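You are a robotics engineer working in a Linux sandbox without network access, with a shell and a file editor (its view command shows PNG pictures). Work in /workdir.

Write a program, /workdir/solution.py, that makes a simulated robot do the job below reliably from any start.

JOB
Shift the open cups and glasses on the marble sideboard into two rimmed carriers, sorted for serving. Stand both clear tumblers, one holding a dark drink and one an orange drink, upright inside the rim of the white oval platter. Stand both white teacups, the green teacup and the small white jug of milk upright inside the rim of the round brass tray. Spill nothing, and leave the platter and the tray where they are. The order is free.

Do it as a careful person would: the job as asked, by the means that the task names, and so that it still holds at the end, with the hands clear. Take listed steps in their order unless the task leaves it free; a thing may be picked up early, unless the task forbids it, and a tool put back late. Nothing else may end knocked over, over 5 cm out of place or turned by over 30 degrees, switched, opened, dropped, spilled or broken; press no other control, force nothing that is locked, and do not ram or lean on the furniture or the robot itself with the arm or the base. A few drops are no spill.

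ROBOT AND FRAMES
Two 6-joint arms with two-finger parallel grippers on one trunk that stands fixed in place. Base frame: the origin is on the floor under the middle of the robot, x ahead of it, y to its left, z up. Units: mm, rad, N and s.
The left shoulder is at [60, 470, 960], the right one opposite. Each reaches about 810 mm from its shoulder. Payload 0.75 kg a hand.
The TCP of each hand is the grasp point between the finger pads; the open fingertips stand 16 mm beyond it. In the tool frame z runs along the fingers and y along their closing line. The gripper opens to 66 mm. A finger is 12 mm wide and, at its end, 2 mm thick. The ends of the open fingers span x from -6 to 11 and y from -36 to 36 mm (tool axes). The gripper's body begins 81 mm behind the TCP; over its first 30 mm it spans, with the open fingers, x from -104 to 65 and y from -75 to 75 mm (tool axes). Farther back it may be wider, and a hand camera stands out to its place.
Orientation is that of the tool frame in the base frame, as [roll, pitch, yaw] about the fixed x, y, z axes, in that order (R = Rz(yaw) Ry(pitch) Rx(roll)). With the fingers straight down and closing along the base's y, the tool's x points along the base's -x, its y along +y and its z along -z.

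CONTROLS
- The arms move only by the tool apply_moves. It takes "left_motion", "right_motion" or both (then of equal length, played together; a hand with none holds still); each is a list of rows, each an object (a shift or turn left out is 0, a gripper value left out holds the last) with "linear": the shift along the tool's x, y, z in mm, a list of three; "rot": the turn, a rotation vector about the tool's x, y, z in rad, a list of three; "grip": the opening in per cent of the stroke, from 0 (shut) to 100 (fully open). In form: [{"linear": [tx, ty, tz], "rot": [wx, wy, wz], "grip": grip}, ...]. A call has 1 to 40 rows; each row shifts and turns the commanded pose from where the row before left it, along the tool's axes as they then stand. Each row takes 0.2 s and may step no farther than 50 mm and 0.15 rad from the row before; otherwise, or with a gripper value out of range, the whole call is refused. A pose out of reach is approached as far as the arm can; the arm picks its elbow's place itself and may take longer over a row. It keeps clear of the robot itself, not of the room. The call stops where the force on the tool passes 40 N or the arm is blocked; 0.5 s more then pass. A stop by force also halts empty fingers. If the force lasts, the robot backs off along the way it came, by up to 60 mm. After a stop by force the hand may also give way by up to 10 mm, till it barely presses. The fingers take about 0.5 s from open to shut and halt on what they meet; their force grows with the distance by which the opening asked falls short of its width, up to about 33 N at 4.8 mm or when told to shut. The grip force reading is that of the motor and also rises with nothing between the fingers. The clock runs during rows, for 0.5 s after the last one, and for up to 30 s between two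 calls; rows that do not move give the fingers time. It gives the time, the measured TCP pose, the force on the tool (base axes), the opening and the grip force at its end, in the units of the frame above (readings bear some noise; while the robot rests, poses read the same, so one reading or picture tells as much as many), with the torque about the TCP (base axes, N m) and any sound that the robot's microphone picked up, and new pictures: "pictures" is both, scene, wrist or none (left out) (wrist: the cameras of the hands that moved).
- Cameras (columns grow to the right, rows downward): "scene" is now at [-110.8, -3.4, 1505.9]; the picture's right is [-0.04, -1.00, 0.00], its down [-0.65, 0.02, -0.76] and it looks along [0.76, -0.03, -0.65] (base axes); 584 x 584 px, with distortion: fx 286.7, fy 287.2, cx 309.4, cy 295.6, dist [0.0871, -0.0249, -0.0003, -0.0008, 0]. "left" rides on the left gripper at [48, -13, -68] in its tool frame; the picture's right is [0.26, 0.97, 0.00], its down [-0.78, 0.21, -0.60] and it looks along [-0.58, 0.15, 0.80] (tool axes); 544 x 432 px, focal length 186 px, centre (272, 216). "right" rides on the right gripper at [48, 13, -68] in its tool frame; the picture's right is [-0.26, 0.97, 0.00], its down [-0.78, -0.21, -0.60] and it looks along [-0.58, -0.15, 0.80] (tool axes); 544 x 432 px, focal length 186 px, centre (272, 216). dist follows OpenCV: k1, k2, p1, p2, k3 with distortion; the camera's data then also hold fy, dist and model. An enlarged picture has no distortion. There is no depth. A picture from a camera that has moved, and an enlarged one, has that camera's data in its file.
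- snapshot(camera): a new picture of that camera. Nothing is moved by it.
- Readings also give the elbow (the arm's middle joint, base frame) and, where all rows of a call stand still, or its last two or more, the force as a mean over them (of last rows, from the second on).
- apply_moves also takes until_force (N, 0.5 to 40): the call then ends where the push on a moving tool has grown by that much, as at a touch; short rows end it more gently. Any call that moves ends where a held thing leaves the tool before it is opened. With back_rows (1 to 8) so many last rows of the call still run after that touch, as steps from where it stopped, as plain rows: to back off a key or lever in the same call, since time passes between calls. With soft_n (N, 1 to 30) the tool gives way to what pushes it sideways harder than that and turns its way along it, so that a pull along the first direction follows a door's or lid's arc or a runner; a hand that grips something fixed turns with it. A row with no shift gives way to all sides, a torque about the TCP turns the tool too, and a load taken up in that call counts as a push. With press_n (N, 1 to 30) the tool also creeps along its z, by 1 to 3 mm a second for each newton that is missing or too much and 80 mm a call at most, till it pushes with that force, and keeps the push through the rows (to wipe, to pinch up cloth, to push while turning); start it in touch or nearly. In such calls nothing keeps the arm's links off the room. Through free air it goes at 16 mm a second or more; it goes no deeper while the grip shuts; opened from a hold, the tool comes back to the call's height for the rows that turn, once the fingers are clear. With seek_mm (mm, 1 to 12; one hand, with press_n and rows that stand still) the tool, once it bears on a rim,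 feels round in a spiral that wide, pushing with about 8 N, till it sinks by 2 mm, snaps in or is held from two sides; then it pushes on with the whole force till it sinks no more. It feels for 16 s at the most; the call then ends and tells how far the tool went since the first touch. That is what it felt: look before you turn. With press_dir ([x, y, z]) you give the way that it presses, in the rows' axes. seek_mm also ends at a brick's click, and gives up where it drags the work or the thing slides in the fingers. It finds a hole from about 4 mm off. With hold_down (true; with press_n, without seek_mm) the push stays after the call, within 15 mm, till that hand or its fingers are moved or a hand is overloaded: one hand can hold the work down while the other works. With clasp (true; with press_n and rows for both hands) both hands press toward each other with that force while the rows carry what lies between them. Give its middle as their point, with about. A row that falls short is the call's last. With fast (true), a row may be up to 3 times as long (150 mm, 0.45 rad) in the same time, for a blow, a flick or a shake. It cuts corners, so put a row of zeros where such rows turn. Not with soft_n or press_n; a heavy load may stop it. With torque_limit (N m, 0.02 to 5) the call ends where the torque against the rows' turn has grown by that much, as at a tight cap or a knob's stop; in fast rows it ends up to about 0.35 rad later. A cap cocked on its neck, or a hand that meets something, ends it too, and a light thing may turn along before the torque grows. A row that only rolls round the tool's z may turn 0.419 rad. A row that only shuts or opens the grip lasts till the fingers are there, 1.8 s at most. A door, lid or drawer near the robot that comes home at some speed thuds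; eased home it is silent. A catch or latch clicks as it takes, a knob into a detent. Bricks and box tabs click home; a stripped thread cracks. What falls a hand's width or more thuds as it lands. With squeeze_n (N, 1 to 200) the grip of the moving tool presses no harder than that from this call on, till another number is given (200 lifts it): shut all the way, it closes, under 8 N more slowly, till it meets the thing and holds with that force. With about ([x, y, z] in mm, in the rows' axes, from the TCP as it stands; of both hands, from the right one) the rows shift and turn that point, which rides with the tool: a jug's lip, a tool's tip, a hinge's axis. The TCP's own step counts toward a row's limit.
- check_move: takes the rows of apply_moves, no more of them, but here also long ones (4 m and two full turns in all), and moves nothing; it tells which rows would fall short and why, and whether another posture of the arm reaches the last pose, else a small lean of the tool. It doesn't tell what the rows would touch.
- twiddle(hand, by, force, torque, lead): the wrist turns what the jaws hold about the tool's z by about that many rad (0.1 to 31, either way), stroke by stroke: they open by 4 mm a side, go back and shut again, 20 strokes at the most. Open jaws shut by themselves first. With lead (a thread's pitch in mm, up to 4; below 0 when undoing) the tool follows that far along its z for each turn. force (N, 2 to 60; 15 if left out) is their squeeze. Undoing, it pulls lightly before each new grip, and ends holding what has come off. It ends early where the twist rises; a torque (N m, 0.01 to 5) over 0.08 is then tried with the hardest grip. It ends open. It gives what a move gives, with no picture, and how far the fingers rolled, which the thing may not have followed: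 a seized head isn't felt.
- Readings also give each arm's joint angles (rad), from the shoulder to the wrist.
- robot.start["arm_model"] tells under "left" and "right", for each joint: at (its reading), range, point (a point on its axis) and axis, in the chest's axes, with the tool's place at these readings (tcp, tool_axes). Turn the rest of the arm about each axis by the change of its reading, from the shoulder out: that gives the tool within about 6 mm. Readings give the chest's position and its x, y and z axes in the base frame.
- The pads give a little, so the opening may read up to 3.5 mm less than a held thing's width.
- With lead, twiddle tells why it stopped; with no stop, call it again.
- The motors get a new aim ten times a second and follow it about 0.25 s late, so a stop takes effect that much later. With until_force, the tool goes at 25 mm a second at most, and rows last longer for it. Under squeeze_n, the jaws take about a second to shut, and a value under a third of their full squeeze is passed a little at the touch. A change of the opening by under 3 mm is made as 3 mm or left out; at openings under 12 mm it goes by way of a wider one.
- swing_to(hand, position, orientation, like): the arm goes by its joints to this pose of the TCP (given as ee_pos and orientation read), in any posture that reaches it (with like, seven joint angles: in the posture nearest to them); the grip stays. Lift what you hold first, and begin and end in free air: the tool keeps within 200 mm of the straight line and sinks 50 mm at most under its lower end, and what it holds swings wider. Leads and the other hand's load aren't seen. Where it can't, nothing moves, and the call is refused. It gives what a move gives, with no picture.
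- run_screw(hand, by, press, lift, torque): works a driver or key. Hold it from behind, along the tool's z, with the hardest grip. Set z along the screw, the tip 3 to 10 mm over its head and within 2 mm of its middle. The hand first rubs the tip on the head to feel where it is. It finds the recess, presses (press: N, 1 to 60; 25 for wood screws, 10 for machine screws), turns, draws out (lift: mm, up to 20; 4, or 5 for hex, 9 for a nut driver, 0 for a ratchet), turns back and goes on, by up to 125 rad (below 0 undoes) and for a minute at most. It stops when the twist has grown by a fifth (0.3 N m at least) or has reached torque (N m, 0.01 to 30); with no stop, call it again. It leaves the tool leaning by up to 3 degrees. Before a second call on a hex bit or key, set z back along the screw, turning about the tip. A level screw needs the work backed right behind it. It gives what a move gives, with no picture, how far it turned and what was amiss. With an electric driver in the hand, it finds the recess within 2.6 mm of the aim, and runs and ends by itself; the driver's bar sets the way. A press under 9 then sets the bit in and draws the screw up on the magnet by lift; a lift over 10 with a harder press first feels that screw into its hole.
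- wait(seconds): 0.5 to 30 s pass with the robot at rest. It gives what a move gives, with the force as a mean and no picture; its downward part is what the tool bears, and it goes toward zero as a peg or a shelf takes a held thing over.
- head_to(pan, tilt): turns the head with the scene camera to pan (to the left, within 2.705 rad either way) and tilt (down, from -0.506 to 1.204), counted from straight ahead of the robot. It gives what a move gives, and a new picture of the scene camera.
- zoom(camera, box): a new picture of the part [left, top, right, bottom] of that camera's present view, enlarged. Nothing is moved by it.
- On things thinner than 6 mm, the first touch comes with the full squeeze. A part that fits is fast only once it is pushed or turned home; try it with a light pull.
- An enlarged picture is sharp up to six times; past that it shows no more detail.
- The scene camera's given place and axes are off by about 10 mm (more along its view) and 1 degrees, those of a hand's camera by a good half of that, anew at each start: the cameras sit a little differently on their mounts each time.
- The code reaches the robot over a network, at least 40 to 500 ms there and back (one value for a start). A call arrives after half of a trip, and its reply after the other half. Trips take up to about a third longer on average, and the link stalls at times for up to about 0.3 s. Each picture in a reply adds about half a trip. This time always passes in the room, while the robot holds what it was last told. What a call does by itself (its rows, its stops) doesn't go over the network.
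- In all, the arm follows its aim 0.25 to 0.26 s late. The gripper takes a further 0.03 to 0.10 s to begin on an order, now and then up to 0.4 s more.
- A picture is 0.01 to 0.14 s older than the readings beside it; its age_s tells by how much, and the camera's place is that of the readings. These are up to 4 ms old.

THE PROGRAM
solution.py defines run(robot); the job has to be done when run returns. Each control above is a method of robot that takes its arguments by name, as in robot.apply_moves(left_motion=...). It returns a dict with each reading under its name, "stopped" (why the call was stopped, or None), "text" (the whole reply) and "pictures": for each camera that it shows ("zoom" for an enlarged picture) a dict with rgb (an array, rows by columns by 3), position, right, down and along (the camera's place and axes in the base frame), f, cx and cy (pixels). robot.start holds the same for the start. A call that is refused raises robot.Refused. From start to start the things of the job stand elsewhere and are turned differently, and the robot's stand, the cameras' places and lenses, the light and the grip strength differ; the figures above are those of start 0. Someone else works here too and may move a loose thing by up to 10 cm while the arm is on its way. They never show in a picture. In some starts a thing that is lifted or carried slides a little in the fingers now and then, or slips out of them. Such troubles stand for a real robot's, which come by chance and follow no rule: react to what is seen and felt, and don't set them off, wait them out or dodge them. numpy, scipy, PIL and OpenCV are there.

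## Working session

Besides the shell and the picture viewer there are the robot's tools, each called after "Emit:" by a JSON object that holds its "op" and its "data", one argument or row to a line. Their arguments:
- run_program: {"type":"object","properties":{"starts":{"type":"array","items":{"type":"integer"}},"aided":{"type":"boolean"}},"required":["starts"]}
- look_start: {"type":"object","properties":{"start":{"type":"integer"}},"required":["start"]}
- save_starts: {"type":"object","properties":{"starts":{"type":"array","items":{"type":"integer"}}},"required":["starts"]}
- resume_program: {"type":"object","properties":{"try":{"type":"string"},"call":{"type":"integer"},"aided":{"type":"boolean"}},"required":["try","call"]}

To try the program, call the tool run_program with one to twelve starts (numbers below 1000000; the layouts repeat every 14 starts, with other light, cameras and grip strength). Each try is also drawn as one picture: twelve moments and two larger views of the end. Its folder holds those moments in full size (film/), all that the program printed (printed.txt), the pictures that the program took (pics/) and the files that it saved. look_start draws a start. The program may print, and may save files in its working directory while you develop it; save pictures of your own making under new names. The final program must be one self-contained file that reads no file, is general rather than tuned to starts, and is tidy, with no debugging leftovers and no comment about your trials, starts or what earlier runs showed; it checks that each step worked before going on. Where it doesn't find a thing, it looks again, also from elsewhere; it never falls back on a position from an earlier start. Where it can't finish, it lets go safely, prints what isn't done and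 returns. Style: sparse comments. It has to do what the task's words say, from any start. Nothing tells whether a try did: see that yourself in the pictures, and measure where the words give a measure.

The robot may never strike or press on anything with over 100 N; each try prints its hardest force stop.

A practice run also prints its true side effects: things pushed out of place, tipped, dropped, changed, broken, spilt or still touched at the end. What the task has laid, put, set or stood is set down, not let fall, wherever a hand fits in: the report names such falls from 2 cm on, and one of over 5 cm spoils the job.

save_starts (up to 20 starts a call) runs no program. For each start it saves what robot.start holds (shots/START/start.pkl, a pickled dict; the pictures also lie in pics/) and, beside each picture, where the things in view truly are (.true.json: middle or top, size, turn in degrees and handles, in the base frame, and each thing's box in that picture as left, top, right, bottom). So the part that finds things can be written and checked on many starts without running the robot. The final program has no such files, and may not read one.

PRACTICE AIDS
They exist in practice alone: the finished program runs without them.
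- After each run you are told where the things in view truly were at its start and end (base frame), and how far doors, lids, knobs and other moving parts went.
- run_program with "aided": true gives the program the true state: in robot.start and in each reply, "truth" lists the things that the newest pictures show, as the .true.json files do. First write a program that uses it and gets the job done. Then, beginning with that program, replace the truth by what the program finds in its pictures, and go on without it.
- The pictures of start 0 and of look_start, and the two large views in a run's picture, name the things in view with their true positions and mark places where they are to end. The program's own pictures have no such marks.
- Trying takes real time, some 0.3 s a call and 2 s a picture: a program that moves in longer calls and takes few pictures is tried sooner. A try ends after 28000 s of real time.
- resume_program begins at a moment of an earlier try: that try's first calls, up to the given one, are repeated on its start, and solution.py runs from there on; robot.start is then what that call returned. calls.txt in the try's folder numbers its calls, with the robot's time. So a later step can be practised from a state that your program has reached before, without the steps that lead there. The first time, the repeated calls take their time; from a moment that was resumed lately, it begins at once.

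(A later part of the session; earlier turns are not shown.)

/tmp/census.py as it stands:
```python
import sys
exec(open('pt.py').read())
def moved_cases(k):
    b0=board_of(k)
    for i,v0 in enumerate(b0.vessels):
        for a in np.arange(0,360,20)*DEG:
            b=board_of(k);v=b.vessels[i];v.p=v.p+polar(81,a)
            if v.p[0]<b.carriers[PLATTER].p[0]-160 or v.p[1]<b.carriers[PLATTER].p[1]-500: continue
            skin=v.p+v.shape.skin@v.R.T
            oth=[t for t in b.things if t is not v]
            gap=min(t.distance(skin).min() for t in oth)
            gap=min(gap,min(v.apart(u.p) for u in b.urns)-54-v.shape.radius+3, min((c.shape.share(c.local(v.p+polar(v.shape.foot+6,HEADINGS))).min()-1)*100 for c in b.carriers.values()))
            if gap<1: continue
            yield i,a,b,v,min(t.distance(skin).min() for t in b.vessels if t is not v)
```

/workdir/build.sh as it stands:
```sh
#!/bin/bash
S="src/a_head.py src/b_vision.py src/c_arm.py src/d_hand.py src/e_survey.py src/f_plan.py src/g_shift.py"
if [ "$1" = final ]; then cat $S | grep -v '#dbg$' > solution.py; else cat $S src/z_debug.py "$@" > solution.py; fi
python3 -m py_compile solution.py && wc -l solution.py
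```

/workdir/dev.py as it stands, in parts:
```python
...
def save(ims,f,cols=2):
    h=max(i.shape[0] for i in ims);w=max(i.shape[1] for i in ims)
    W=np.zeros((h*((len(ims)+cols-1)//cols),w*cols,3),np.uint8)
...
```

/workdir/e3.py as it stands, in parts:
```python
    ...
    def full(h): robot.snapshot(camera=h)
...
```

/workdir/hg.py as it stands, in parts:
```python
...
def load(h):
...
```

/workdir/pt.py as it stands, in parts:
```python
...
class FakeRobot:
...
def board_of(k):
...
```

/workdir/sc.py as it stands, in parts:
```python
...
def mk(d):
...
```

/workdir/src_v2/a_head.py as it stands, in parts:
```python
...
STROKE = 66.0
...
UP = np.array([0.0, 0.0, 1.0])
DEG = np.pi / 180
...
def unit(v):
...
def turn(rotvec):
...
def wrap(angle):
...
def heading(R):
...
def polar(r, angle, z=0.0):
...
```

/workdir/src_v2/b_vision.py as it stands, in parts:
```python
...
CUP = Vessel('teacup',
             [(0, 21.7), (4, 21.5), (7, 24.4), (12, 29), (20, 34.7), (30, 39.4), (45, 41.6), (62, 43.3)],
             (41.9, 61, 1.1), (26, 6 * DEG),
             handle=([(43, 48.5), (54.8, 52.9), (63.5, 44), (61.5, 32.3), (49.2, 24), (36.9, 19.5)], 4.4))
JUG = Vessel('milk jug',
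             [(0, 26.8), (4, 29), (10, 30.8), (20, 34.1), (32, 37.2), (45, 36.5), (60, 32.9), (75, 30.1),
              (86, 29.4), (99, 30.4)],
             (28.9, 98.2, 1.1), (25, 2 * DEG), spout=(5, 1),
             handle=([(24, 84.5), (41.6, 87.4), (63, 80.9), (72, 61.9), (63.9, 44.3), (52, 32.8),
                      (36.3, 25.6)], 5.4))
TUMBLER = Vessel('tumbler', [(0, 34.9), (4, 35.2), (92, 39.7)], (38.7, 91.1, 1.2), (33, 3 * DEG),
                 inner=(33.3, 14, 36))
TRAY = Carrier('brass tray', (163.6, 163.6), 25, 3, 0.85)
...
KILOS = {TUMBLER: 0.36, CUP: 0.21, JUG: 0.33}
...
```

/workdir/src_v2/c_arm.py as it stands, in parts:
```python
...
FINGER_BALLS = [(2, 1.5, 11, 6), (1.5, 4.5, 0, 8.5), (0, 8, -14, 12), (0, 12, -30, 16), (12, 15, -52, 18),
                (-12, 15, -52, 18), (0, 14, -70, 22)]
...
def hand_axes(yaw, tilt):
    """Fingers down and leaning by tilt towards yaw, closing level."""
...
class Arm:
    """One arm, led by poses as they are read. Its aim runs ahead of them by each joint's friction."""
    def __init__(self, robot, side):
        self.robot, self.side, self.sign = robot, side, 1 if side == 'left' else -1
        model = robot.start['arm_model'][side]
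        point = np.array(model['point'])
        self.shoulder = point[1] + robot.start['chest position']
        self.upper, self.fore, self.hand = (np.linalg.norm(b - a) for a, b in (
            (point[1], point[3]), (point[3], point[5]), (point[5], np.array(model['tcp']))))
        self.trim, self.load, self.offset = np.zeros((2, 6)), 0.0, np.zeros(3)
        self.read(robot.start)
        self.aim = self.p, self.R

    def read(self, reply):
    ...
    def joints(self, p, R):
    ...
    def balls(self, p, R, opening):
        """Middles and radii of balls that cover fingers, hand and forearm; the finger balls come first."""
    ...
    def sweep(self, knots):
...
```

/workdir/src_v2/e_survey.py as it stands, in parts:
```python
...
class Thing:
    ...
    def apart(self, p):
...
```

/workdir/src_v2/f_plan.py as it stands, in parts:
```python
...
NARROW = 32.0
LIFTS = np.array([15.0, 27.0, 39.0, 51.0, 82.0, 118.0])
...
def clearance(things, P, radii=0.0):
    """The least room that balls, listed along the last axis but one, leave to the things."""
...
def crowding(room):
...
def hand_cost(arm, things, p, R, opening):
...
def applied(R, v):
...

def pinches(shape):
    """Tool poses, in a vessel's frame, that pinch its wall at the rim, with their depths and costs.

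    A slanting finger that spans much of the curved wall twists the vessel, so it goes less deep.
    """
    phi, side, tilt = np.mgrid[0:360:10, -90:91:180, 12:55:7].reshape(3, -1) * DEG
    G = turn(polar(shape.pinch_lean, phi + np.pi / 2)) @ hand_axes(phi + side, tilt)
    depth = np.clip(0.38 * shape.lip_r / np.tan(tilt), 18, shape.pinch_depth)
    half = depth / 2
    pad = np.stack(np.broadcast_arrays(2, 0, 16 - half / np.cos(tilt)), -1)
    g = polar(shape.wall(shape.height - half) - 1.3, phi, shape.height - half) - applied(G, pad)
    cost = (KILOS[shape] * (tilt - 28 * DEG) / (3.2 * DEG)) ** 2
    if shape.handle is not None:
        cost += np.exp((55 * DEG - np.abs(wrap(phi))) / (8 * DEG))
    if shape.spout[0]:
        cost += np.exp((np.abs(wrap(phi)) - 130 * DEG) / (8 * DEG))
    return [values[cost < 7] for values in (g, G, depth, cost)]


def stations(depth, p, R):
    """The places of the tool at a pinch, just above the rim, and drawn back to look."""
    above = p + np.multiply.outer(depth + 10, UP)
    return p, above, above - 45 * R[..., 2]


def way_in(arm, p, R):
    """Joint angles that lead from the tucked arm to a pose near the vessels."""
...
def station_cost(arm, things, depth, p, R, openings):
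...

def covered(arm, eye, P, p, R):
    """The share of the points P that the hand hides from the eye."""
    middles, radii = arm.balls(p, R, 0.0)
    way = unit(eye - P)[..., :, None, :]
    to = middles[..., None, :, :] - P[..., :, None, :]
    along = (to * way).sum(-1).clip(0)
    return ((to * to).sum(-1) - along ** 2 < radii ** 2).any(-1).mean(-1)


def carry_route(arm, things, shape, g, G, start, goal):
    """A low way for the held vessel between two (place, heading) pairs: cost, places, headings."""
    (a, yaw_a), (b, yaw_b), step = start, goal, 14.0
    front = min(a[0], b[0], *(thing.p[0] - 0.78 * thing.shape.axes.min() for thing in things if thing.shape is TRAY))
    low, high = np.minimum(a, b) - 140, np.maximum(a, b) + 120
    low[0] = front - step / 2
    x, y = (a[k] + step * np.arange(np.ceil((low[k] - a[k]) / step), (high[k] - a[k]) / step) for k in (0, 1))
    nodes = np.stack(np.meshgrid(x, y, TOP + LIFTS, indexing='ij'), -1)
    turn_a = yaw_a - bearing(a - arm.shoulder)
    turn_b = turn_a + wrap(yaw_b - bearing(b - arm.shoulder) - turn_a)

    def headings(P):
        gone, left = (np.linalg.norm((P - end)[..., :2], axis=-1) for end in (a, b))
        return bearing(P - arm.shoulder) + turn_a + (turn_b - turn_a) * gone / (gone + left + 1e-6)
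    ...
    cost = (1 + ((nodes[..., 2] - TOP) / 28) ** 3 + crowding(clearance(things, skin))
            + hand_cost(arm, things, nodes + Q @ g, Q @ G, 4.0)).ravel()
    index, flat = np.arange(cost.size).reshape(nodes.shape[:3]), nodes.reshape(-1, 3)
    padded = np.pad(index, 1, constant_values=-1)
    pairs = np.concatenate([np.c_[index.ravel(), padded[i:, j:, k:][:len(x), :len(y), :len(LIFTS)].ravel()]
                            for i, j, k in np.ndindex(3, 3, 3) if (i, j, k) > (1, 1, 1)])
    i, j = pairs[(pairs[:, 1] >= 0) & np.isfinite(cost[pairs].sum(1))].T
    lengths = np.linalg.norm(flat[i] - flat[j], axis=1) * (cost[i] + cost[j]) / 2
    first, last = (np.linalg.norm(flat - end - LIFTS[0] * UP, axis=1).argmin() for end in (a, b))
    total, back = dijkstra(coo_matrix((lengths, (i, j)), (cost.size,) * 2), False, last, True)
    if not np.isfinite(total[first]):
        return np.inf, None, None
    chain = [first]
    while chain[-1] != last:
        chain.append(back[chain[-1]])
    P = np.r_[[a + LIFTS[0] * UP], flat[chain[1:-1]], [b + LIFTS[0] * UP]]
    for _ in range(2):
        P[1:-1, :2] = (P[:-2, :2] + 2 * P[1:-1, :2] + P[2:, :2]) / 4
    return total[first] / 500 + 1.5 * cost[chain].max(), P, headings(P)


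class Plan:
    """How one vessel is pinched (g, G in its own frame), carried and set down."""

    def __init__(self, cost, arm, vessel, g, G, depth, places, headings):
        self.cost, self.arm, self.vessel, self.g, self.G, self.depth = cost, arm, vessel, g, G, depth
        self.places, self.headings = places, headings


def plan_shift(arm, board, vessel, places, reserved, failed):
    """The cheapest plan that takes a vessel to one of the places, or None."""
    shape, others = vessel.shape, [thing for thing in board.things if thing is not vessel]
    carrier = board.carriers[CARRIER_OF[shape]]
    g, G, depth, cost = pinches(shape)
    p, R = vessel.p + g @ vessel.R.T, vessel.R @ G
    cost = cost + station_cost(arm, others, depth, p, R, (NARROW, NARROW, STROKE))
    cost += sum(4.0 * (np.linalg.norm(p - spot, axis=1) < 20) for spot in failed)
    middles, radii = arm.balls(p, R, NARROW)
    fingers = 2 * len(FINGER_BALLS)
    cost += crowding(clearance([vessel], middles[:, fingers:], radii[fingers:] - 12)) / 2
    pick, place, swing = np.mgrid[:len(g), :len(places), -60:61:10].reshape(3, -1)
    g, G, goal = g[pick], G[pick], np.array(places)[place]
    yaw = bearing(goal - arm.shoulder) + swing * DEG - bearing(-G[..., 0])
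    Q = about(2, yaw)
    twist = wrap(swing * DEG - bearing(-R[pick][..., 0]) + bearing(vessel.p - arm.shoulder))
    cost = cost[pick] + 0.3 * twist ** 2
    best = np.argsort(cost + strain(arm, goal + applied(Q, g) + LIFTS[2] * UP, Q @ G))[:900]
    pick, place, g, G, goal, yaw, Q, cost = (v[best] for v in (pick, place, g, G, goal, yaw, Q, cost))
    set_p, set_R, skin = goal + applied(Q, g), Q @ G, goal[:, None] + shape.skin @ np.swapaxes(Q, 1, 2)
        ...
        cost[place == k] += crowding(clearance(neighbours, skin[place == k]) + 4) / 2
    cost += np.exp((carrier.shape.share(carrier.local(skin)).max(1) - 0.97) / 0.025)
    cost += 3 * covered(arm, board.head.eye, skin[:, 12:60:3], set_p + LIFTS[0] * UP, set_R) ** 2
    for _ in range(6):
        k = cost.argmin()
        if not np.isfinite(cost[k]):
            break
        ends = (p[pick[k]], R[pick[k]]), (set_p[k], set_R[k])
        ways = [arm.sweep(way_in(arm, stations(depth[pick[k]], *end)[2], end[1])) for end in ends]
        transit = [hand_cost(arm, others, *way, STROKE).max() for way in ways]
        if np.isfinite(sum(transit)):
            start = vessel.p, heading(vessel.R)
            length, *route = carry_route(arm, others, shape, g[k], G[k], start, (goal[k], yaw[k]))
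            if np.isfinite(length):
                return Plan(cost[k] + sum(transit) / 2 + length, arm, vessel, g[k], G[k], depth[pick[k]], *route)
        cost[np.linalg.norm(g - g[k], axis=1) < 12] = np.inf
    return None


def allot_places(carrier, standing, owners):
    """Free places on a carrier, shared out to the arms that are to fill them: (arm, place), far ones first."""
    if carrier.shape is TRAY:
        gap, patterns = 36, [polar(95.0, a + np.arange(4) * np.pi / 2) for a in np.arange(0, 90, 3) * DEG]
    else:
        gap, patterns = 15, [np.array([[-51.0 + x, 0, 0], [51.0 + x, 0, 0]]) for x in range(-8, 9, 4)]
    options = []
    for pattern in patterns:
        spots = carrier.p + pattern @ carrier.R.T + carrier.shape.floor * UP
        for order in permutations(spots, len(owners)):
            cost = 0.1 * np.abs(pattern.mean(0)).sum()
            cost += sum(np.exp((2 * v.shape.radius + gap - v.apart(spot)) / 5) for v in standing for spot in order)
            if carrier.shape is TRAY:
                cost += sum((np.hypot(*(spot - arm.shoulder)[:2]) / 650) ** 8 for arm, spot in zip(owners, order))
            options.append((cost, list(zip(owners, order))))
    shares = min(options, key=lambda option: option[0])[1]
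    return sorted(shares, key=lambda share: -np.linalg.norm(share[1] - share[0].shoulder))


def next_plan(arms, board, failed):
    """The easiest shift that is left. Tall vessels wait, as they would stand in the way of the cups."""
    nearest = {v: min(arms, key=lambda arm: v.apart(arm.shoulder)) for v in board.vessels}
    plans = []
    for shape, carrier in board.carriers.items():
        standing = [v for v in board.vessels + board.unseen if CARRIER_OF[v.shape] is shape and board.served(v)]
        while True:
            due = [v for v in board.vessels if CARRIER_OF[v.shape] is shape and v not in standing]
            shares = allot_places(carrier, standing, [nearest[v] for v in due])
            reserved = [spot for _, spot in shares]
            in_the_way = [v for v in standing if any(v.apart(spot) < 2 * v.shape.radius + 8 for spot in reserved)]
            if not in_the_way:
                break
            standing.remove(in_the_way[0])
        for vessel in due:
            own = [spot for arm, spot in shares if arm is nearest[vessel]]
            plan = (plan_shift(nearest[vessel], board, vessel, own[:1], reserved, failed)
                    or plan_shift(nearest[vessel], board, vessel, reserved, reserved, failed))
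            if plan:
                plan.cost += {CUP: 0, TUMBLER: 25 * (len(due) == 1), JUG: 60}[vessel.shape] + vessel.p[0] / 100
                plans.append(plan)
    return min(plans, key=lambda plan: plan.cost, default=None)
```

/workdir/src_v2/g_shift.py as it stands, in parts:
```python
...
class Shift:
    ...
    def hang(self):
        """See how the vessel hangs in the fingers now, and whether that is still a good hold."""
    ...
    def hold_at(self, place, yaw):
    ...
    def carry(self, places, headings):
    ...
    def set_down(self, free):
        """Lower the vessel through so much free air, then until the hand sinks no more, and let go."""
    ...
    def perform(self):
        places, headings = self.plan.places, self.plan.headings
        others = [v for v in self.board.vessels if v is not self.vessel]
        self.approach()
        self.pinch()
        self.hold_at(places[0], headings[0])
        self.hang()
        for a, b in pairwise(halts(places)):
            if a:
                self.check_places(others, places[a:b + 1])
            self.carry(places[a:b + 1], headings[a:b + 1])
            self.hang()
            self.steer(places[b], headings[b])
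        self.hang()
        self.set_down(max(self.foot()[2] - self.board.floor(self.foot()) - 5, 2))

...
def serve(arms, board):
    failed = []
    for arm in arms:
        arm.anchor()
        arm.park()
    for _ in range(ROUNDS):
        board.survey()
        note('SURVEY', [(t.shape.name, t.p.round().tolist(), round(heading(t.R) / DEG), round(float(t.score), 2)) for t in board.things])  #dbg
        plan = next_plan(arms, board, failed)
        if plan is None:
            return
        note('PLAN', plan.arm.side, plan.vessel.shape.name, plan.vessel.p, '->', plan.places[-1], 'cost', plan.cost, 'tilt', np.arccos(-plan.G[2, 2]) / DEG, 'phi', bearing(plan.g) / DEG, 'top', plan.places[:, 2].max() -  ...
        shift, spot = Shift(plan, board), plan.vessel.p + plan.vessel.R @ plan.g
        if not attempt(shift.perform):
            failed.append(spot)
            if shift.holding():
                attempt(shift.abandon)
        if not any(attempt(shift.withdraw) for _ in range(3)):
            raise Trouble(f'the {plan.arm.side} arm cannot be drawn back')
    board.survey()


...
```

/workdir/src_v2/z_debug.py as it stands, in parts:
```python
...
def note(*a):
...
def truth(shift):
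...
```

```bash
cd /workdir && python3 - <<'E'
import re
f=open('src/f_plan.py').read()
old=f[f.index('def pinches(shape):'):f.index('def stations(')]
new='''def pinches(shape, tilts):
    """Tool poses, in a vessel's frame, that pinch its wall at the rim, with their depths and costs.

    A slanting finger that spans much of the curved wall twists the vessel, so it goes less deep.
    With a tilt below 0 the hand is rolled over, its camera on top.
    """
    phi, side, tilt = np.reshape(np.meshgrid(range(0, 360, 10), (-90, 90), tilts), (3, -1)) * DEG
    G = turn(polar(shape.pinch_lean, phi + np.pi / 2)) @ hand_axes(phi + side, tilt)
    slant = np.where(tilt > 0, tilt, 8 * DEG - tilt)
    depth = np.clip(0.38 * shape.lip_r / np.tan(slant), np.where(tilt > 0, 18, 15), shape.pinch_depth)
    half = depth / 2
    pad = np.stack(np.broadcast_arrays(2, 0, 16 - half / np.cos(tilt)), -1)
    g = polar(shape.wall(shape.height - half) - 1.3, phi, shape.height - half) - applied(G, pad)
    cost = np.zeros_like(phi)
    if shape.handle is not None:
        cost += np.exp((55 * DEG - np.abs(wrap(phi))) / (8 * DEG))
    if shape.spout[0]:
        cost += np.exp((np.abs(wrap(phi)) - 130 * DEG) / (8 * DEG))
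    slanted = (KILOS[shape] * (slant - 28 * DEG) / (3.2 * DEG)) ** 2
    return [values[cost < 6] for values in (g, G, depth, cost + slanted)]


'''
f=f.replace(old,new)
f=f.replace('''def covered(arm''','''def pinch_options(arm, others, vessel, tilts, failed):
    """The pinches of a vessel, costed for where it stands and for the spots where earlier ones failed."""
    g, G, depth, cost = pinches(vessel.shape, tilts)
    p, R = vessel.p + g @ vessel.R.T, vessel.R @ G
    cost += station_cost(arm, others, depth, p, R, (NARROW, NARROW, STROKE))
    cost += sum(4.0 * (np.linalg.norm(p - spot, axis=1) < 20) for spot in failed)
    middles, radii = arm.balls(p, R, NARROW)
    fingers = 2 * len(FINGER_BALLS)
    cost += crowding(clearance([vessel], middles[:, fingers:], radii[fingers:] - 12)) / 2
    return g, G, depth, cost


def transit_cost(arm, others, depth, p, R):
    return hand_cost(arm, others, *arm.sweep(way_in(arm, stations(depth, p, R)[2], R)), STROKE).max() / 2


def front_limit(things):
    """The least x at which a vessel is sure to be over the marble: the tray's rim reaches farther out."""
    return min(thing.p[0] for thing in things if thing.shape is TRAY) - 0.78 * TRAY.axes[0]


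def covered(arm''')
f=f.replace('''    front = min(a[0], b[0], *(thing.p[0] - 0.78 * thing.shape.axes.min() for thing in things if thing.shape is TRAY))
''','')
f=f.replace("low[0] = front - step / 2","low[0] = min(a[0], b[0], front_limit(things)) - step / 2")
f=f.replace('''    first, last = (np.linalg.norm(flat - end - LIFTS[0] * UP, axis=1).argmin() for end in (a, b))
''','''    first, last = ((np.linalg.norm(flat - end - LIFTS[0] * UP, axis=1) + 22 * np.isinf(cost)).argmin()
                   for end in (a, b))
''')
f=f.replace("P = np.r_[[a + LIFTS[0] * UP], flat[chain[1:-1]], [b + LIFTS[0] * UP]]","P = np.r_[flat[chain[:1] + chain[1:-1]], [b + LIFTS[0] * UP]]")
f=f.replace('''    def __init__(self, cost, arm, vessel, g, G, depth, places, headings):
        self.cost, self.arm, self.vessel, self.g, self.G, self.depth = cost, arm, vessel, g, G, depth
        self.places, self.headings = places, headings
''','''    def __init__(self, cost, arm, vessel, g, G, depth, places, headings, fetch=False):
        self.cost, self.arm, self.vessel, self.g, self.G, self.depth = cost, arm, vessel, g, G, depth
        self.places, self.headings, self.fetch = places, headings, fetch
''')
old=f[f.index("    g, G, depth, cost = pinches(shape)\n"):f.index("    pick, place, swing =")]
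f=f.replace(old,'''    g, G, depth, cost = pinch_options(arm, others, vessel, range(12, 55 if shape is CUP else 48, 7), failed)
    p, R = vessel.p + g @ vessel.R.T, vessel.R @ G
''')
f=f.replace('''        ways = [arm.sweep(way_in(arm, stations(depth[pick[k]], *end)[2], end[1])) for end in ends]
        transit = [hand_cost(arm, others, *way, STROKE).max() for way in ways]
        if np.isfinite(sum(transit)):
''','''        transit = sum(transit_cost(arm, others, depth[pick[k]], *end) for end in ends)
        if np.isfinite(transit):
''')
f=f.replace("cost[k] + sum(transit) / 2 + length","cost[k] + transit + length")
f=f.replace('''def allot_places(''','''def plan_fetch(arm, board, vessel, failed):
    """A short straight pull that brings a vessel out from under an urn, or None."""
    others, urn = [thing for thing in board.things if thing is not vessel], min(board.urns, key=vessel.gap)
    if vessel.gap(urn) > 200:
        return None
    g, G, depth, pinch = pinch_options(arm, others, vessel, (-47, -40, -33, 40, 47, 54), failed)
    pulls = polar(np.array([[30.0], [55.0], [80.0]]), np.arange(90, 271, 10) * DEG).reshape(-1, 3)
    ways = vessel.p + LIFTS[0] * UP + np.linspace(0.2, 1, 5)[:, None] * pulls[:, None]
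    skin, gaps = vessel.shape.skin @ vessel.R.T, np.linalg.norm((ways[:, -1] - urn.p)[:, :2], axis=1)
    room = clearance(others, ways[:, :, None] + skin) - min(clearance(others, vessel.p + skin) - 3, 0)
    pull = crowding(room).sum(1) + np.exp((240 - gaps) / 40)
    pull[(ways[:, -1, 0] < front_limit(others)) | (gaps < vessel.gap(urn) + 15)] = np.inf
    plans = []
    for i, j in product(np.argsort(pinch)[:20], np.argsort(pull)[:12]):
        p, R = vessel.p + vessel.R @ g[i], vessel.R @ G[i]
        cost = pinch[i] + pull[j] + hand_cost(arm, others, ways[j] + p - vessel.p, R, 4.0).max()
        cost += station_cost(arm, others, depth[i], p + pulls[j], R, (NARROW,) * 3)
        if np.isfinite(cost):
            cost += sum(transit_cost(arm, others, depth[i], end, R) for end in (p, p + pulls[j]))
            plans.append(Plan(cost + 20, arm, vessel, g[i], G[i], depth[i], ways[j], np.full(5, heading(vessel.R)), True))
    return cheapest(plans)


def cheapest(plans):
    return min((plan for plan in plans if np.isfinite(plan.cost)), key=lambda plan: plan.cost, default=None)


def allot_places(''')
f=f.replace('''                    or plan_shift(nearest[vessel], board, vessel, reserved, reserved, failed))
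''','''                    or plan_shift(nearest[vessel], board, vessel, reserved, reserved, failed)
                    or plan_fetch(nearest[vessel], board, vessel, failed))
''')
f=f.replace("    return min(plans, key=lambda plan: plan.cost, default=None)\n","    return cheapest(plans)\n")
f=f.replace("others, urn = [thing for thing in board.things if thing is not vessel], min(board.urns, key=vessel.gap)\n    if vessel.gap(urn) > 200:","others = [thing for thing in board.things if thing is not vessel]\n    urn = min(board.urns, key=lambda urn: vessel.apart(urn.p))\n    if vessel.apart(urn.p) > 200:")
f=f.replace("vessel.gap(urn) + 15","vessel.apart(urn.p) + 15")
open('src/f_plan.py','w').write(f)
g=open('src/g_shift.py').read()
g=g.replace('''        self.hold_at(places[0], headings[0])
        self.hang()
        for a, b in''','''        self.hold_at(places[0], headings[0])
        if self.plan.fetch:
            note('fetch', self.arm.opening, truth(self))  #dbg
            self.carry(places, headings)
            note('fetch', self.arm.opening, truth(self))  #dbg
            return self.set_down(2)
        self.hang()
        for a, b in''')
open('src/g_shift.py','w').write(g)
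E
cat > /tmp/t.py <<'E'
exec(open('/tmp/census.py').read())
hard=pickle.load(open('/tmp/hard.pkl','rb'))
for k,i,a in hard:
    arms=[Arm(FakeRobot(k),s) for s in('left','right')]
    b=board_of(k);v=b.vessels[i];v.p=v.p+polar(81,a)
    if v.shape is CUP and k>3: continue
    arm=min(arms,key=lambda arm:v.apart(arm.shoulder))
    out=[]
    for alone in (0,1):
        if alone: b.vessels=[v]
        t0=time.time();pl=plan_fetch(arm,b,v,[])
        if pl is None: out.append('NONE');continue
        q=arm.joints(v.p+v.R@pl.g,v.R@pl.G)/DEG
        out.append('c%.0f t%.0f d%.0f q%s'%(pl.cost,np.degrees(np.arccos(-pl.G[2,2]))*np.sign(-pl.G[2,0]),min(u.apart(pl.places[-1]) for u in b.urns),q[2:].round().astype(int).tolist()))
    print(k,v.shape.name[:3],'%.0f'%min(v.apart(u.p) for u in b.urns),' | '.join(out),'%.1fs'%(time.time()-t0))
E
python3 - < /tmp/t.py
```

```text
0 tum 109 c40 t-40 d189 q[63, -24, 48, -136] | c40 t-40 d189 q[63, -24, 48, -136] 2.2s
0 tum 104 c43 t-40 d183 q[58, 36, 62, 112] | c42 t-40 d183 q[64, -27, 49, -132] 1.6s
0 tum 115 c34 t-40 d194 q[67, 30, 51, 125] | c34 t-40 d195 q[67, 30, 51, 125] 3.1s
0 tea 106 c38 t-40 d178 q[101, -21, 29, -140] | c31 t-47 d186 q[102, -55, 42, -89] 2.3s
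0 tea 122 c37 t-47 d168 q[67, 46, 49, 118] | c37 t-47 d168 q[67, 46, 49, 118] 2.8s
1 tea 106 NONE | c31 t-47 d186 q[114, -56, 37, -90] 2.4s
1 tea 122 c35 t-47 d168 q[64, 45, 92, 61] | c35 t-47 d168 q[64, 45, 92, 61] 3.2s
1 mil 159 c29 t-40 d239 q[91, -40, 82, -73] | c29 t-40 d239 q[91, -40, 82, -73] 2.0s
1 mil 160 c30 t-40 d240 q[85, -40, 85, -72] | c30 t-40 d240 q[85, -40, 85, -72] 2.0s
2 tea 106 c54 t-40 d159 q[100, -35, 37, -115] | c31 t-47 d186 q[102, -55, 44, -87] 2.1s
2 tea 122 c34 t-47 d168 q[74, 48, 47, 115] | c34 t-47 d168 q[74, 48, 47, 115] 3.2s
3 tum 108 c40 t-40 d188 q[58, 34, 60, 115] | c40 t-40 d188 q[63, -28, 52, -128] 2.0s
3 tum 115 c34 t-40 d194 q[63, 34, 57, 116] | c34 t-40 d195 q[66, -31, 52, -124] 3.4s
3 tea 106 c41 t-47 d167 q[101, -55, 48, -83] | c31 t-47 d186 q[104, -54, 37, -93] 2.7s
3 tea 122 c35 t-47 d168 q[75, 46, 43, 120] | c35 t-47 d168 q[75, 46, 43, 120] 3.5s
3 mil 162 c34 t-40 d239 q[59, -38, 99, -68] | c34 t-40 d239 q[59, -38, 99, -68] 1.9s
3 mil 160 c34 t-47 d240 q[94, -28, 29, -145] | c34 t-47 d240 q[94, -28, 29, -145] 1.8s
3 mil 172 c33 t-47 d252 q[89, -30, 31, -142] | c33 t-47 d252 q[89, -30, 31, -142] 1.7s
4 mil 163 c28 t-40 d242 q[68, -34, 57, -123] | c28 t-40 d242 q[68, -34, 57, -123] 2.9s
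4 mil 163 c30 t-40 d243 q[97, -29, 41, -137] | c29 t-40 d235 q[102, 27, 40, 134] 2.9s
4 mil 143 c35 t-47 d223 q[97, -40, 34, -127] | c35 t-47 d223 q[97, -40, 34, -127] 2.1s
4 mil 136 c41 t-47 d216 q[86, -45, 45, -115] | c41 t-47 d216 q[86, -45, 45, -115] 1.6s
4 mil 143 c35 t-47 d223 q[79, -45, 48, -115] | c35 t-47 d223 q[79, -45, 48, -115] 1.8s
6 mil 151 c32 t-47 d231 q[78, -48, 82, -75] | c32 t-47 d231 q[78, -48, 82, -75] 2.4s
6 mil 159 c30 t-40 d238 q[95, -42, 65, -92] | c30 t-40 d239 q[95, -42, 65, -92] 2.6s
6 mil 142 c36 t-47 d222 q[93, -50, 66, -84] | c36 t-47 d222 q[93, -50, 66, -84] 1.5s
6 mil 139 c38 t-47 d219 q[82, -48, 78, -77] | c38 t-47 d219 q[82, -48, 78, -77] 1.6s
7 tum 112 c45 t-40 d177 q[68, -30, 51, -134] | c45 t-40 d177 q[68, -30, 51, -134] 1.1s
7 tum 99 c46 t-47 d179 q[80, 50, 65, 87] | c46 t-47 d179 q[86, 50, 55, 94] 1.9s
7 mil 161 c32 t-40 d232 q[72, -32, 104, -52] | c32 t-40 d232 q[72, -32, 104, -52] 2.1s
7 mil 163 c32 t-40 d210 q[120, 31, 45, 126] | c28 t-40 d241 q[120, 31, 45, 126] 2.5s
7 mil 148 c36 t-47 d228 q[90, -41, 96, -56] | c35 t-47 d227 q[121, 42, 37, 117] 1.8s
7 mil 147 c36 t-47 d226 q[84, -41, 98, -57] | c36 t-47 d226 q[84, -41, 98, -57] 1.7s
8 mil 168 c27 t-40 d248 q[85, -33, 48, -127] | c27 t-40 d248 q[85, -33, 48, -127] 3.0s
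8 mil 157 c30 t-40 d237 q[78, -32, 50, -129] | c30 t-40 d237 q[78, -32, 50, -129] 2.6s
8 mil 159 c30 t-40 d239 q[70, -31, 52, -130] | c30 t-40 d239 q[70, -31, 52, -130] 2.8s
9 tum 104 c42 t-40 d184 q[62, -40, 72, -96] | c42 t-40 d184 q[62, -40, 72, -96] 1.6s
9 tum 105 c41 t-40 d185 q[78, 28, 45, 130] | c41 t-40 d185 q[72, -38, 60, -106] 2.0s
10 tum 98 c49 t-47 d178 q[50, 31, 47, 139] | c48 t-47 d178 q[50, 31, 47, 139] 1.3s
10 tum 111 c38 t-40 d191 q[66, 27, 49, 132] | c38 t-40 d191 q[66, 27, 49, 132] 3.3s
10 mil 161 c33 t-47 d239 q[64, -47, 84, -80] | c33 t-47 d239 q[64, -47, 84, -80] 1.8s
10 mil 162 c29 t-40 d242 q[83, -40, 82, -76] | c29 t-40 d242 q[83, -40, 82, -76] 2.9s
10 mil 142 c36 t-47 d222 q[77, -47, 85, -73] | c36 t-47 d222 q[77, -47, 85, -73] 1.5s
10 mil 134 c42 t-47 d214 q[69, -47, 87, -74] | c42 t-47 d214 q[69, -47, 87, -74] 1.7s
10 mil 142 c38 t-47 d221 q[61, -46, 90, -75] | c38 t-47 d221 q[61, -46, 90, -75] 1.2s
11 mil 159 c30 t-40 d239 q[88, -30, 44, -135] | c30 t-40 d239 q[88, -30, 44, -135] 2.2s
11 mil 161 c29 t-40 d241 q[98, -41, 60, -98] | c29 t-40 d241 q[98, -41, 60, -98] 2.0s
11 mil 147 c34 t-47 d227 q[96, -51, 60, -88] | c34 t-47 d227 q[96, -51, 60, -88] 2.0s
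11 mil 146 c34 t-47 d226 q[98, -40, 34, -127] | c34 t-47 d226 q[98, -40, 34, -127] 2.2s
```

```bash
cd /workdir && ls runs/014_start47/pics | wc -l; ls runs/014_start47/pics | head -30; grep -n head_to runs/014_start47/calls.txt | head -5; python3 - <<'E'
import json,glob
seen={}
for f in glob.glob('shots/*/pics/*.true.json'):
    for t in json.load(open(f))['things']:
        seen.setdefault(t['name'],[]).append(t.get('centre',t.get('top')))
for k,v in seen.items(): print(k,len(v),v[0])
E
```

```text
564
000_left.json
000_left.png
000_right.json
000_right.png
000_scene.json
000_scene.png
009_scene.json
009_scene.png
010_zoom.json
010_zoom.png
011_scene.json
011_scene.png
012_zoom.json
012_zoom.png
013_scene.json
013_scene.png
014_zoom.json
014_zoom.png
015_scene.json
015_scene.png
016_zoom.json
016_zoom.png
017_zoom.json
017_zoom.png
018_scene.json
018_scene.png
019_zoom.json
019_zoom.png
020_zoom.json
020_zoom.png
7:7 21.9 s head_to
9:9 23.9 s head_to
11:11 27.0 s head_to
13:13 29.5 s head_to
16:16 32.7 s head_to
tumbler 84 [590.0, -451.0, 976.0]
platter 42 [535.0, -160.0, 936.0]
teacup 126 [397.0, -566.0, 961.0]
brass tray 84 [520.0, 140.0, 933.0]
milk jug 42 [501.0, 656.0, 980.0]
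silk daisy 48 [547.0, 407.0, 1181.0]
silk marigold 153 [588.0, 369.0, 1181.0]
candle drawer ring 30 [352.0, -645.0, 832.0]
drawer key 42 [365.0, 90.0, 842.0]
serving platter 12 [485.0, -160.0, 944.0]
silver drawer ring 9 [302.0, -185.0, 832.0]
```

```bash
cd /workdir && cat > /tmp/t.py <<'E'
exec(open('sc.py').read())
import json,glob
from PIL import Image
for f in sorted(glob.glob('runs/014_start47/pics/0[0-3]*_scene.json')):
    j=json.load(open(f))
    if j['along'][1]>0.3: break
print(f,j)
im=np.array(Image.open(f.replace('.json','.png')).convert('RGB'))
x,y=np.meshgrid(np.arange(950,200,-1.5),np.arange(1500,200,-1.5),indexing='ij')
P=np.stack([x,y,np.full_like(x,930)],-1)-j['position']
d=P@np.array([j['right'],j['down'],j['along']]).T;xy=d[...,:2]/d[...,2:];r2=(xy**2).sum(-1,keepdims=True)
uv=(np.array([j['cx'],j['cy']])+j['f']*xy*(1+j['dist'][0]*r2+j['dist'][1]*r2**2)).astype(np.float32)
o=cv2.remap(im,uv[...,0],uv[...,1],cv2.INTER_CUBIC)
for Y in range(300,1500,100): cv2.line(o,(int((1500-Y)/1.5),0),(int((1500-Y)/1.5),500),(255,0,0),1);cv2.putText(o,str(Y),(int((1500-Y)/1.5),490),0,.4,(255,255,0))
for X in range(300,950,100): cv2.line(o,(0,int((950-X)/1.5)),(900,int((950-X)/1.5)),(255,0,0),1);cv2.putText(o,str(X),(0,int((950-X)/1.5)),0,.4,(255,255,0))
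Image.fromarray(o).save('/tmp/top.png')
E
python3 - < /tmp/t.py
```

```text
runs/014_start47/pics/011_scene.json {'position': [-123.0, 45.5, 1504.6], 'right': [0.4764, -0.8792, 0.0], 'down': [-0.5793, -0.3139, -0.7523], 'along': [0.6614, 0.3584, -0.6589], 'f': 255.0, 'cx': 309.4, 'cy': 295.6, 'fy': 255.4, 'dist': [0.0871, -0.0249, -0.0003, -0.0008, 0], 'model': 'radial', 'age_s': 0.12}
```

View /tmp/top.png

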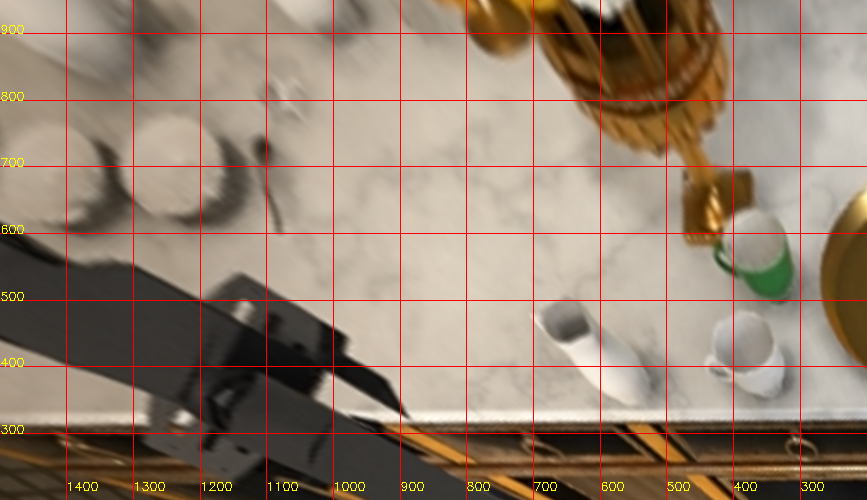

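```bash
cd /workdir && cat > x3.py <<'E'

_next = next_plan
_todo = [(CUP, 0, 104, 178), (JUG, 0, 142, None), (TUMBLER, 1, 108, None)]
def next_plan(arms, board, failed):
    while _todo:
        shape, u, d, ang = _todo[0]
        urn = board.urns[u]
        v = min((v for v in board.vessels if v.shape is shape), key=lambda v: v.apart(urn.p))
        if v.apart(urn.p) < d + 15 or len(failed) > 4:
            _todo.pop(0); continue
        arm = arms[u]
        others = [t for t in board.things if t is not v]
        T = urn.p + (polar(d, ang * DEG) if ang else d * unit(v.p - urn.p))
        ghost = Thing(shape, T, v.R)
        g, G, depth, c = pinch_options(arm, others, ghost, (-47, -40), [])
        c = c + pinch_options(arm, others, v, (-47, -40), failed)[3]
        i = c.argmin()
        P = np.linspace(v.p, T, 8) + 12 * UP
        room = clearance([t for t in others if t is not urn], P[:, None] + shape.skin @ v.R.T).min()
        note('STAGE', shape.name, c[i], room)
        if not np.isfinite(c[i]) or room < -4:
            _todo.pop(0); continue
        return Plan(0, arm, v, g[i], G[i], depth[i], P, np.full(8, heading(v.R)), True)
    return _next(arms, board, failed)
E
sed -i "s/'tilt', np.arccos(-plan.G\[2, 2\]) \/ DEG,/'tilt', -np.sign(plan.G[2, 0]) * np.arccos(-plan.G[2, 2]) \/ DEG,/" src/g_shift.py && ./build.sh x3.py
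```

```text
1452 solution.py
```

Emit:
{"op": "run_program", "data": {
  "starts": [0,4,10,7],
  "aided": true
}}

```text
start 0: the program ran to its end; ended at 684 s after 497 calls; force stops 0; side effects: none; picture: runs/015_start0/film.png
truly, at the start (base frame, mm): tumbler middle [588.0, -481.0, 976.0], turned 116.0 degrees; platter top [535.0, -210.0, 936.0], turned 0.0 degrees; tumbler middle [389.0, -412.0, 976.0], turned -61.0 degrees; teacup middle [423.0, -550.0, 961.0], turned 83.0 degrees; brass tray top [520.0, 90.0, 933.0], turned -90.0 degrees; teacup middle [389.0, 342.0, 961.0], turned 88.0 degrees; teacup middle [530.0, 342.0, 961.0], turned 90.0 degrees; milk jug middle [435.0, 552.0, 980.0], turned -101.0 degrees; drawer key middle [365.0, 40.0, 842.0], turned to -0.0 degrees (shut 0.0, open 90.0); brass tray middle [520.0, 90.0, 943.0], turned -90.0 degrees; candle drawer ring middle [352.0, -695.0, 832.0], turned to 0.0 degrees (shut 0.0, open 120.0); silk daisy middle [547.0, 357.0, 1181.0], turned -90.0 degrees; silk marigold middle [588.0, 319.0, 1181.0], turned -90.0 degrees; silk marigold middle [570.0, 344.0, 1212.0], turned -90.0 degrees; silk marigold middle [609.0, 308.0, 1205.0], turned -90.0 degrees; silk marigold middle [546.0, 409.0, 1181.0], turned -90.0 degrees
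truly, at the end (base frame, mm): tumbler middle [486.0, -210.0, 982.0], turned 175.0 degrees; tumbler middle [585.0, -210.0, 982.0], turned -41.0 degrees; teacup middle [510.0, 1.0, 965.0], turned 169.0 degrees; brass tray top [520.0, 90.0, 933.0], turned -90.0 degrees; teacup middle [620.0, 95.0, 965.0], turned 36.0 degrees; teacup middle [545.0, 197.0, 965.0], turned 41.0 degrees; milk jug middle [534.0, 453.0, 980.0], turned -115.0 degrees; candle drawer ring middle [352.0, -695.0, 832.0], turned to 0.0 degrees (shut 0.0, open 120.0); linen drawer ring middle [352.0, 795.0, 832.0], turned to 0.0 degrees (shut 0.0, open 120.0); silk marigold middle [551.0, 481.0, 1183.0], turned -90.0 degrees; silk marigold middle [546.0, 409.0, 1181.0], turned -90.0 degrees; silk marigold middle [583.0, 514.0, 1183.0], turned -90.0 degrees; silk marigold middle [545.0, 436.0, 1219.0], turned -90.0 degrees; silk marigold middle [572.0, 487.0, 1217.0], turned -90.0 degrees
truly, parts that move: drawer key turns from 0 (shut) to 90 (open) degrees: -0 at the start, -0 to -0 on the way, -0 at the end; candle drawer ring turns from 0 (shut) to 120 (open) degrees: 0 at the start, 0 to 0 on the way, 0 at the end; linen drawer ring turns from 0 (shut) to 120 (open) degrees: 0 at the start, 0 to 0 on the way, 0 at the end; silver drawer ring turns from 0 (shut) to 120 (open) degrees: 0 at the start, 0 to 0 on the way, 0 at the end; candle drawer slides from 0 (shut) to 400 (open) mm: 0 at the start, 0 to 0 on the way, 0 at the end; silver drawer slides from 0 (shut) to 400 (open) mm: 0 at the start, 0 to 0 on the way, 0 at the end
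Trouble: the right arm was stopped: stopped in row 5 (right hand): the held thing left the tool; the commanded pose is now the measured one.
Not done. Not on its carrier: ['milk jug']. Not found: [].

start 4: the program ran to its end; ended at 841 s after 492 calls; force stops 0; side effects: none; picture: runs/015_start4/film.png
truly, at the start (base frame, mm): tumbler middle [555.0, -324.0, 976.0], turned 42.0 degrees; platter top [535.0, -110.0, 936.0], turned 0.0 degrees; tumbler middle [410.0, -290.0, 976.0], turned -90.0 degrees; teacup middle [394.0, -406.0, 961.0], turned -95.0 degrees; brass tray top [520.0, 190.0, 933.0], turned -90.0 degrees; teacup middle [379.0, 436.0, 961.0], turned -89.0 degrees; teacup middle [530.0, 442.0, 961.0], turned 90.0 degrees; milk jug middle [464.0, 651.0, 980.0], turned -172.0 degrees; brass tray middle [520.0, 190.0, 943.0], turned -90.0 degrees; drawer key middle [365.0, 140.0, 842.0], turned to -0.0 degrees (shut 0.0, open 90.0); silk daisy middle [547.0, 457.0, 1181.0], turned -90.0 degrees; silk marigold middle [588.0, 419.0, 1181.0], turned -90.0 degrees; candle drawer ring middle [352.0, -595.0, 832.0], turned to 0.0 degrees (shut 0.0, open 120.0); silk marigold middle [570.0, 444.0, 1212.0], turned -90.0 degrees; silk marigold middle [609.0, 408.0, 1205.0], turned -90.0 degrees; silk marigold middle [546.0, 509.0, 1181.0], turned -90.0 degrees
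truly, at the end (base frame, mm): tumbler middle [483.0, -107.0, 982.0], turned 50.0 degrees; tumbler middle [585.0, -118.0, 982.0], turned -97.0 degrees; teacup middle [485.0, 112.0, 965.0], turned 19.0 degrees; brass tray top [520.0, 190.0, 933.0], turned -90.0 degrees; teacup middle [605.0, 138.0, 965.0], turned -128.0 degrees; teacup middle [581.0, 280.0, 965.0], turned 24.0 degrees; milk jug middle [542.0, 610.0, 980.0], turned -164.0 degrees; candle drawer ring middle [352.0, -595.0, 832.0], turned to 0.0 degrees (shut 0.0, open 120.0); silk marigold middle [551.0, 581.0, 1183.0], turned -90.0 degrees; silk marigold middle [546.0, 509.0, 1181.0], turned -90.0 degrees; silk marigold middle [545.0, 536.0, 1219.0], turned -90.0 degrees; silk daisy middle [547.0, 457.0, 1181.0], turned -90.0 degrees; silver drawer ring middle [352.0, 435.0, 832.0], turned to 0.0 degrees (shut 0.0, open 120.0); silk marigold middle [572.0, 587.0, 1217.0], turned -90.0 degrees; silk marigold middle [583.0, 614.0, 1183.0], turned -90.0 degrees; linen drawer ring middle [352.0, 895.0, 832.0], turned to 0.0 degrees (shut 0.0, open 120.0)
truly, parts that move: drawer key turns from 0 (shut) to 90 (open) degrees: -0 at the start, -0 to -0 on the way, -0 at the end; candle drawer ring turns from 0 (shut) to 120 (open) degrees: 0 at the start, 0 to 0 on the way, 0 at the end; silver drawer ring turns from 0 (shut) to 120 (open) degrees: 0 at the start, 0 to 0 on the way, 0 at the end; linen drawer ring turns from 0 (shut) to 120 (open) degrees: 0 at the start, 0 to 0 on the way, 0 at the end; silver drawer slides from 0 (shut) to 400 (open) mm: 0 at the start, 0 to 0 on the way, 0 at the end; silver drawer ring turns from 0 (shut) to 120 (open) degrees: 0 at the start, 0 to 0 on the way, 0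 at the end; silver drawer ring turns from 0 (shut) to 120 (open) degrees: 0 at the start, 0 to 0 on the way, 0 at the end; candle drawer slides from 0 (shut) to 400 (open) mm: 0 at the start, 0 to 0 on the way, 0 at the end
Trouble: the tumbler is not seen under the fingers.
Trouble: the teacup is not seen where it was.
Not done. Not on its carrier: ['milk jug']. Not found: [].

start 10: the program ran to its end; ended at 973 s after 594 calls; force stops 0; side effects: none; picture: runs/015_start10/film.png
truly, at the start (base frame, mm): tumbler middle [614.0, -449.0, 976.0], turned 66.0 degrees; platter top [535.0, -160.0, 936.0], turned 0.0 degrees; tumbler middle [395.0, -346.0, 976.0], turned 100.0 degrees; teacup middle [463.0, -557.0, 961.0], turned -86.0 degrees; brass tray top [520.0, 140.0, 933.0], turned -90.0 degrees; teacup middle [410.0, 392.0, 961.0], turned 90.0 degrees; teacup middle [530.0, 392.0, 961.0], turned 90.0 degrees; milk jug middle [488.0, 622.0, 980.0], turned 79.0 degrees; candle drawer ring middle [352.0, -645.0, 832.0], turned to 0.0 degrees (shut 0.0, open 120.0); drawer key middle [365.0, 90.0, 842.0], turned to -0.0 degrees (shut 0.0, open 90.0); brass tray middle [520.0, 140.0, 943.0], turned -90.0 degrees; silk daisy middle [547.0, 407.0, 1181.0], turned -90.0 degrees; silk marigold middle [588.0, 369.0, 1181.0], turned -90.0 degrees; silk marigold middle [570.0, 394.0, 1212.0], turned -90.0 degrees; silk marigold middle [609.0, 358.0, 1205.0], turned -90.0 degrees; silk marigold middle [546.0, 459.0, 1181.0], turned -90.0 degrees
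truly, at the end (base frame, mm): tumbler middle [493.0, -163.0, 982.0], turned 109.0 degrees; tumbler middle [589.0, -159.0, 982.0], turned 120.0 degrees; teacup middle [517.0, 57.0, 965.0], turned 44.0 degrees; brass tray top [520.0, 140.0, 933.0], turned -90.0 degrees; teacup middle [615.0, 121.0, 965.0], turned 58.0 degrees; teacup middle [547.0, 239.0, 965.0], turned 22.0 degrees; milk jug middle [554.0, 552.0, 980.0], turned 68.0 degrees; candle drawer ring middle [352.0, -645.0, 832.0], turned to 0.0 degrees (shut 0.0, open 120.0); silk marigold middle [551.0, 531.0, 1183.0], turned -90.0 degrees; silk marigold middle [546.0, 459.0, 1181.0], turned -90.0 degrees; linen drawer ring middle [352.0, 845.0, 832.0], turned to 0.0 degrees (shut 0.0, open 120.0); silk marigold middle [545.0, 486.0, 1219.0], turned -90.0 degrees; silk marigold middle [583.0, 564.0, 1183.0], turned -90.0 degrees; silk marigold middle [572.0, 537.0, 1217.0], turned -90.0 degrees; silk daisy middle [547.0, 407.0, 1181.0], turned -90.0 degrees; silver drawer ring middle [352.0, 385.0, 832.0], turned to 0.0 degrees (shut 0.0, open 120.0)
truly, parts that move: candle drawer ring turns from 0 (shut) to 120 (open) degrees: 0 at the start, 0 to 0 on the way, 0 at the end; drawer key turns from 0 (shut) to 90 (open) degrees: -0 at the start, -0 to -0 on the way, -0 at the end; linen drawer ring turns from 0 (shut) to 120 (open) degrees: 0 at the start, 0 to 0 on the way, 0 at the end; silver drawer ring turns from 0 (shut) to 120 (open) degrees: 0 at the start, 0 to 0 on the way, 0 at the end; candle drawer slides from 0 (shut) to 400 (open) mm: 0 at the start, 0 to 0 on the way, 0 at the end; silver drawer slides from 0 (shut) to 400 (open) mm: 0 at the start, 0 to 0 on the way, 0 at the end
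Trouble: the milk jug is not seen under the fingers.
Trouble: the teacup is not seen where it was.
Trouble: the teacup is not seen under the fingers.
Trouble: the teacup is not seen under the fingers.
Trouble: the tumbler has slid in the fingers.
Not done. Not on its carrier: ['milk jug']. Not found: [].

start 7: the program ran to its end; ended at 910 s after 677 calls; force stops 2, the hardest at 40 N; side effects: none; picture: runs/015_start7/film.png
truly, at the start (base frame, mm): tumbler middle [512.0, -317.0, 976.0], turned 104.0 degrees; platter top [435.0, -110.0, 936.0], turned 0.0 degrees; tumbler middle [298.0, -334.0, 976.0], turned -56.0 degrees; teacup middle [310.0, -526.0, 961.0], turned -110.0 degrees; brass tray top [438.0, 196.0, 933.0], turned -179.0 degrees; teacup middle [310.0, 442.0, 961.0], turned 90.0 degrees; teacup middle [430.0, 442.0, 961.0], turned 90.0 degrees; milk jug middle [342.0, 607.0, 980.0], turned -118.0 degrees; brass tray middle [438.0, 196.0, 943.0], turned -179.0 degrees; serving platter middle [435.0, -110.0, 944.0], turned 0.0 degrees; silk daisy middle [447.0, 457.0, 1181.0], turned -90.0 degrees; silk marigold middle [509.0, 408.0, 1205.0], turned -90.0 degrees; silk marigold middle [470.0, 444.0, 1212.0], turned -90.0 degrees; drawer key middle [265.0, 140.0, 842.0], turned to -0.0 degrees (shut 0.0, open 90.0); silver drawer ring middle [252.0, -135.0, 832.0], turned to 0.0 degrees (shut 0.0, open 120.0); silk marigold middle [446.0, 509.0, 1181.0], turned -90.0 degrees
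truly, at the end (base frame, mm): tumbler middle [383.0, -111.0, 982.0], turned 147.0 degrees; tumbler middle [481.0, -111.0, 982.0], turned -53.0 degrees; teacup middle [416.0, 111.0, 965.0], turned 12.0 degrees; brass tray top [438.0, 196.0, 933.0], turned -179.0 degrees; teacup middle [530.0, 170.0, 965.0], turned 82.0 degrees; teacup middle [492.0, 295.0, 965.0], turned 23.0 degrees; milk jug middle [336.0, 238.0, 984.0], turned -154.0 degrees; silk marigold middle [451.0, 581.0, 1183.0], turned -90.0 degrees; silk marigold middle [446.0, 509.0, 1181.0], turned -90.0 degrees; silk marigold middle [445.0, 536.0, 1219.0], turned -90.0 degrees; candle drawer ring middle [252.0, -595.0, 832.0], turned to 0.0 degrees (shut 0.0, open 120.0); silk marigold middle [483.0, 614.0, 1183.0], turned -90.0 degrees; silk daisy middle [447.0, 457.0, 1181.0], turned -90.0 degrees; silk marigold middle [472.0, 587.0, 1217.0], turned -90.0 degrees; silver drawer ring middle [252.0, 435.0, 832.0], turned to 0.0 degrees (shut 0.0, open 120.0); silk marigold middle [467.0, 485.0, 1241.0], turned -90.0 degrees
truly, parts that move: drawer key turns from 0 (shut) to 90 (open) degrees: -0 at the start, -0 to -0 on the way, -0 at the end; silver drawer ring turns from 0 (shut) to 120 (open) degrees: 0 at the start, 0 to 0 on the way, 0 at the end; candle drawer ring turns from 0 (shut) to 120 (open) degrees: 0 at the start, 0 to 0 on the way, 0 at the end; silver drawer slides from 0 (shut) to 400 (open) mm: 0 at the start, 0 to 0 on the way, 0 at the end; candle drawer slides from 0 (shut) to 400 (open) mm: 0 at the start, 0 to 0 on the way, 0 at the end
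Trouble: the left arm was stopped: stopped in row 4 (left hand): the force on the tool passed its limit at 40 N (the readings are from after the stop); the commanded pose is now the measured one.
Trouble: the milk jug is not seen where it was.
Trouble: the left arm was stopped: stopped in row 3 (left hand): the force on the tool passed its limit at 40 N (the readings are from after the stop); the commanded pose is now the measured one.
Trouble: the milk jug is not seen where it was.
All six vessels stand on their carriers.
```

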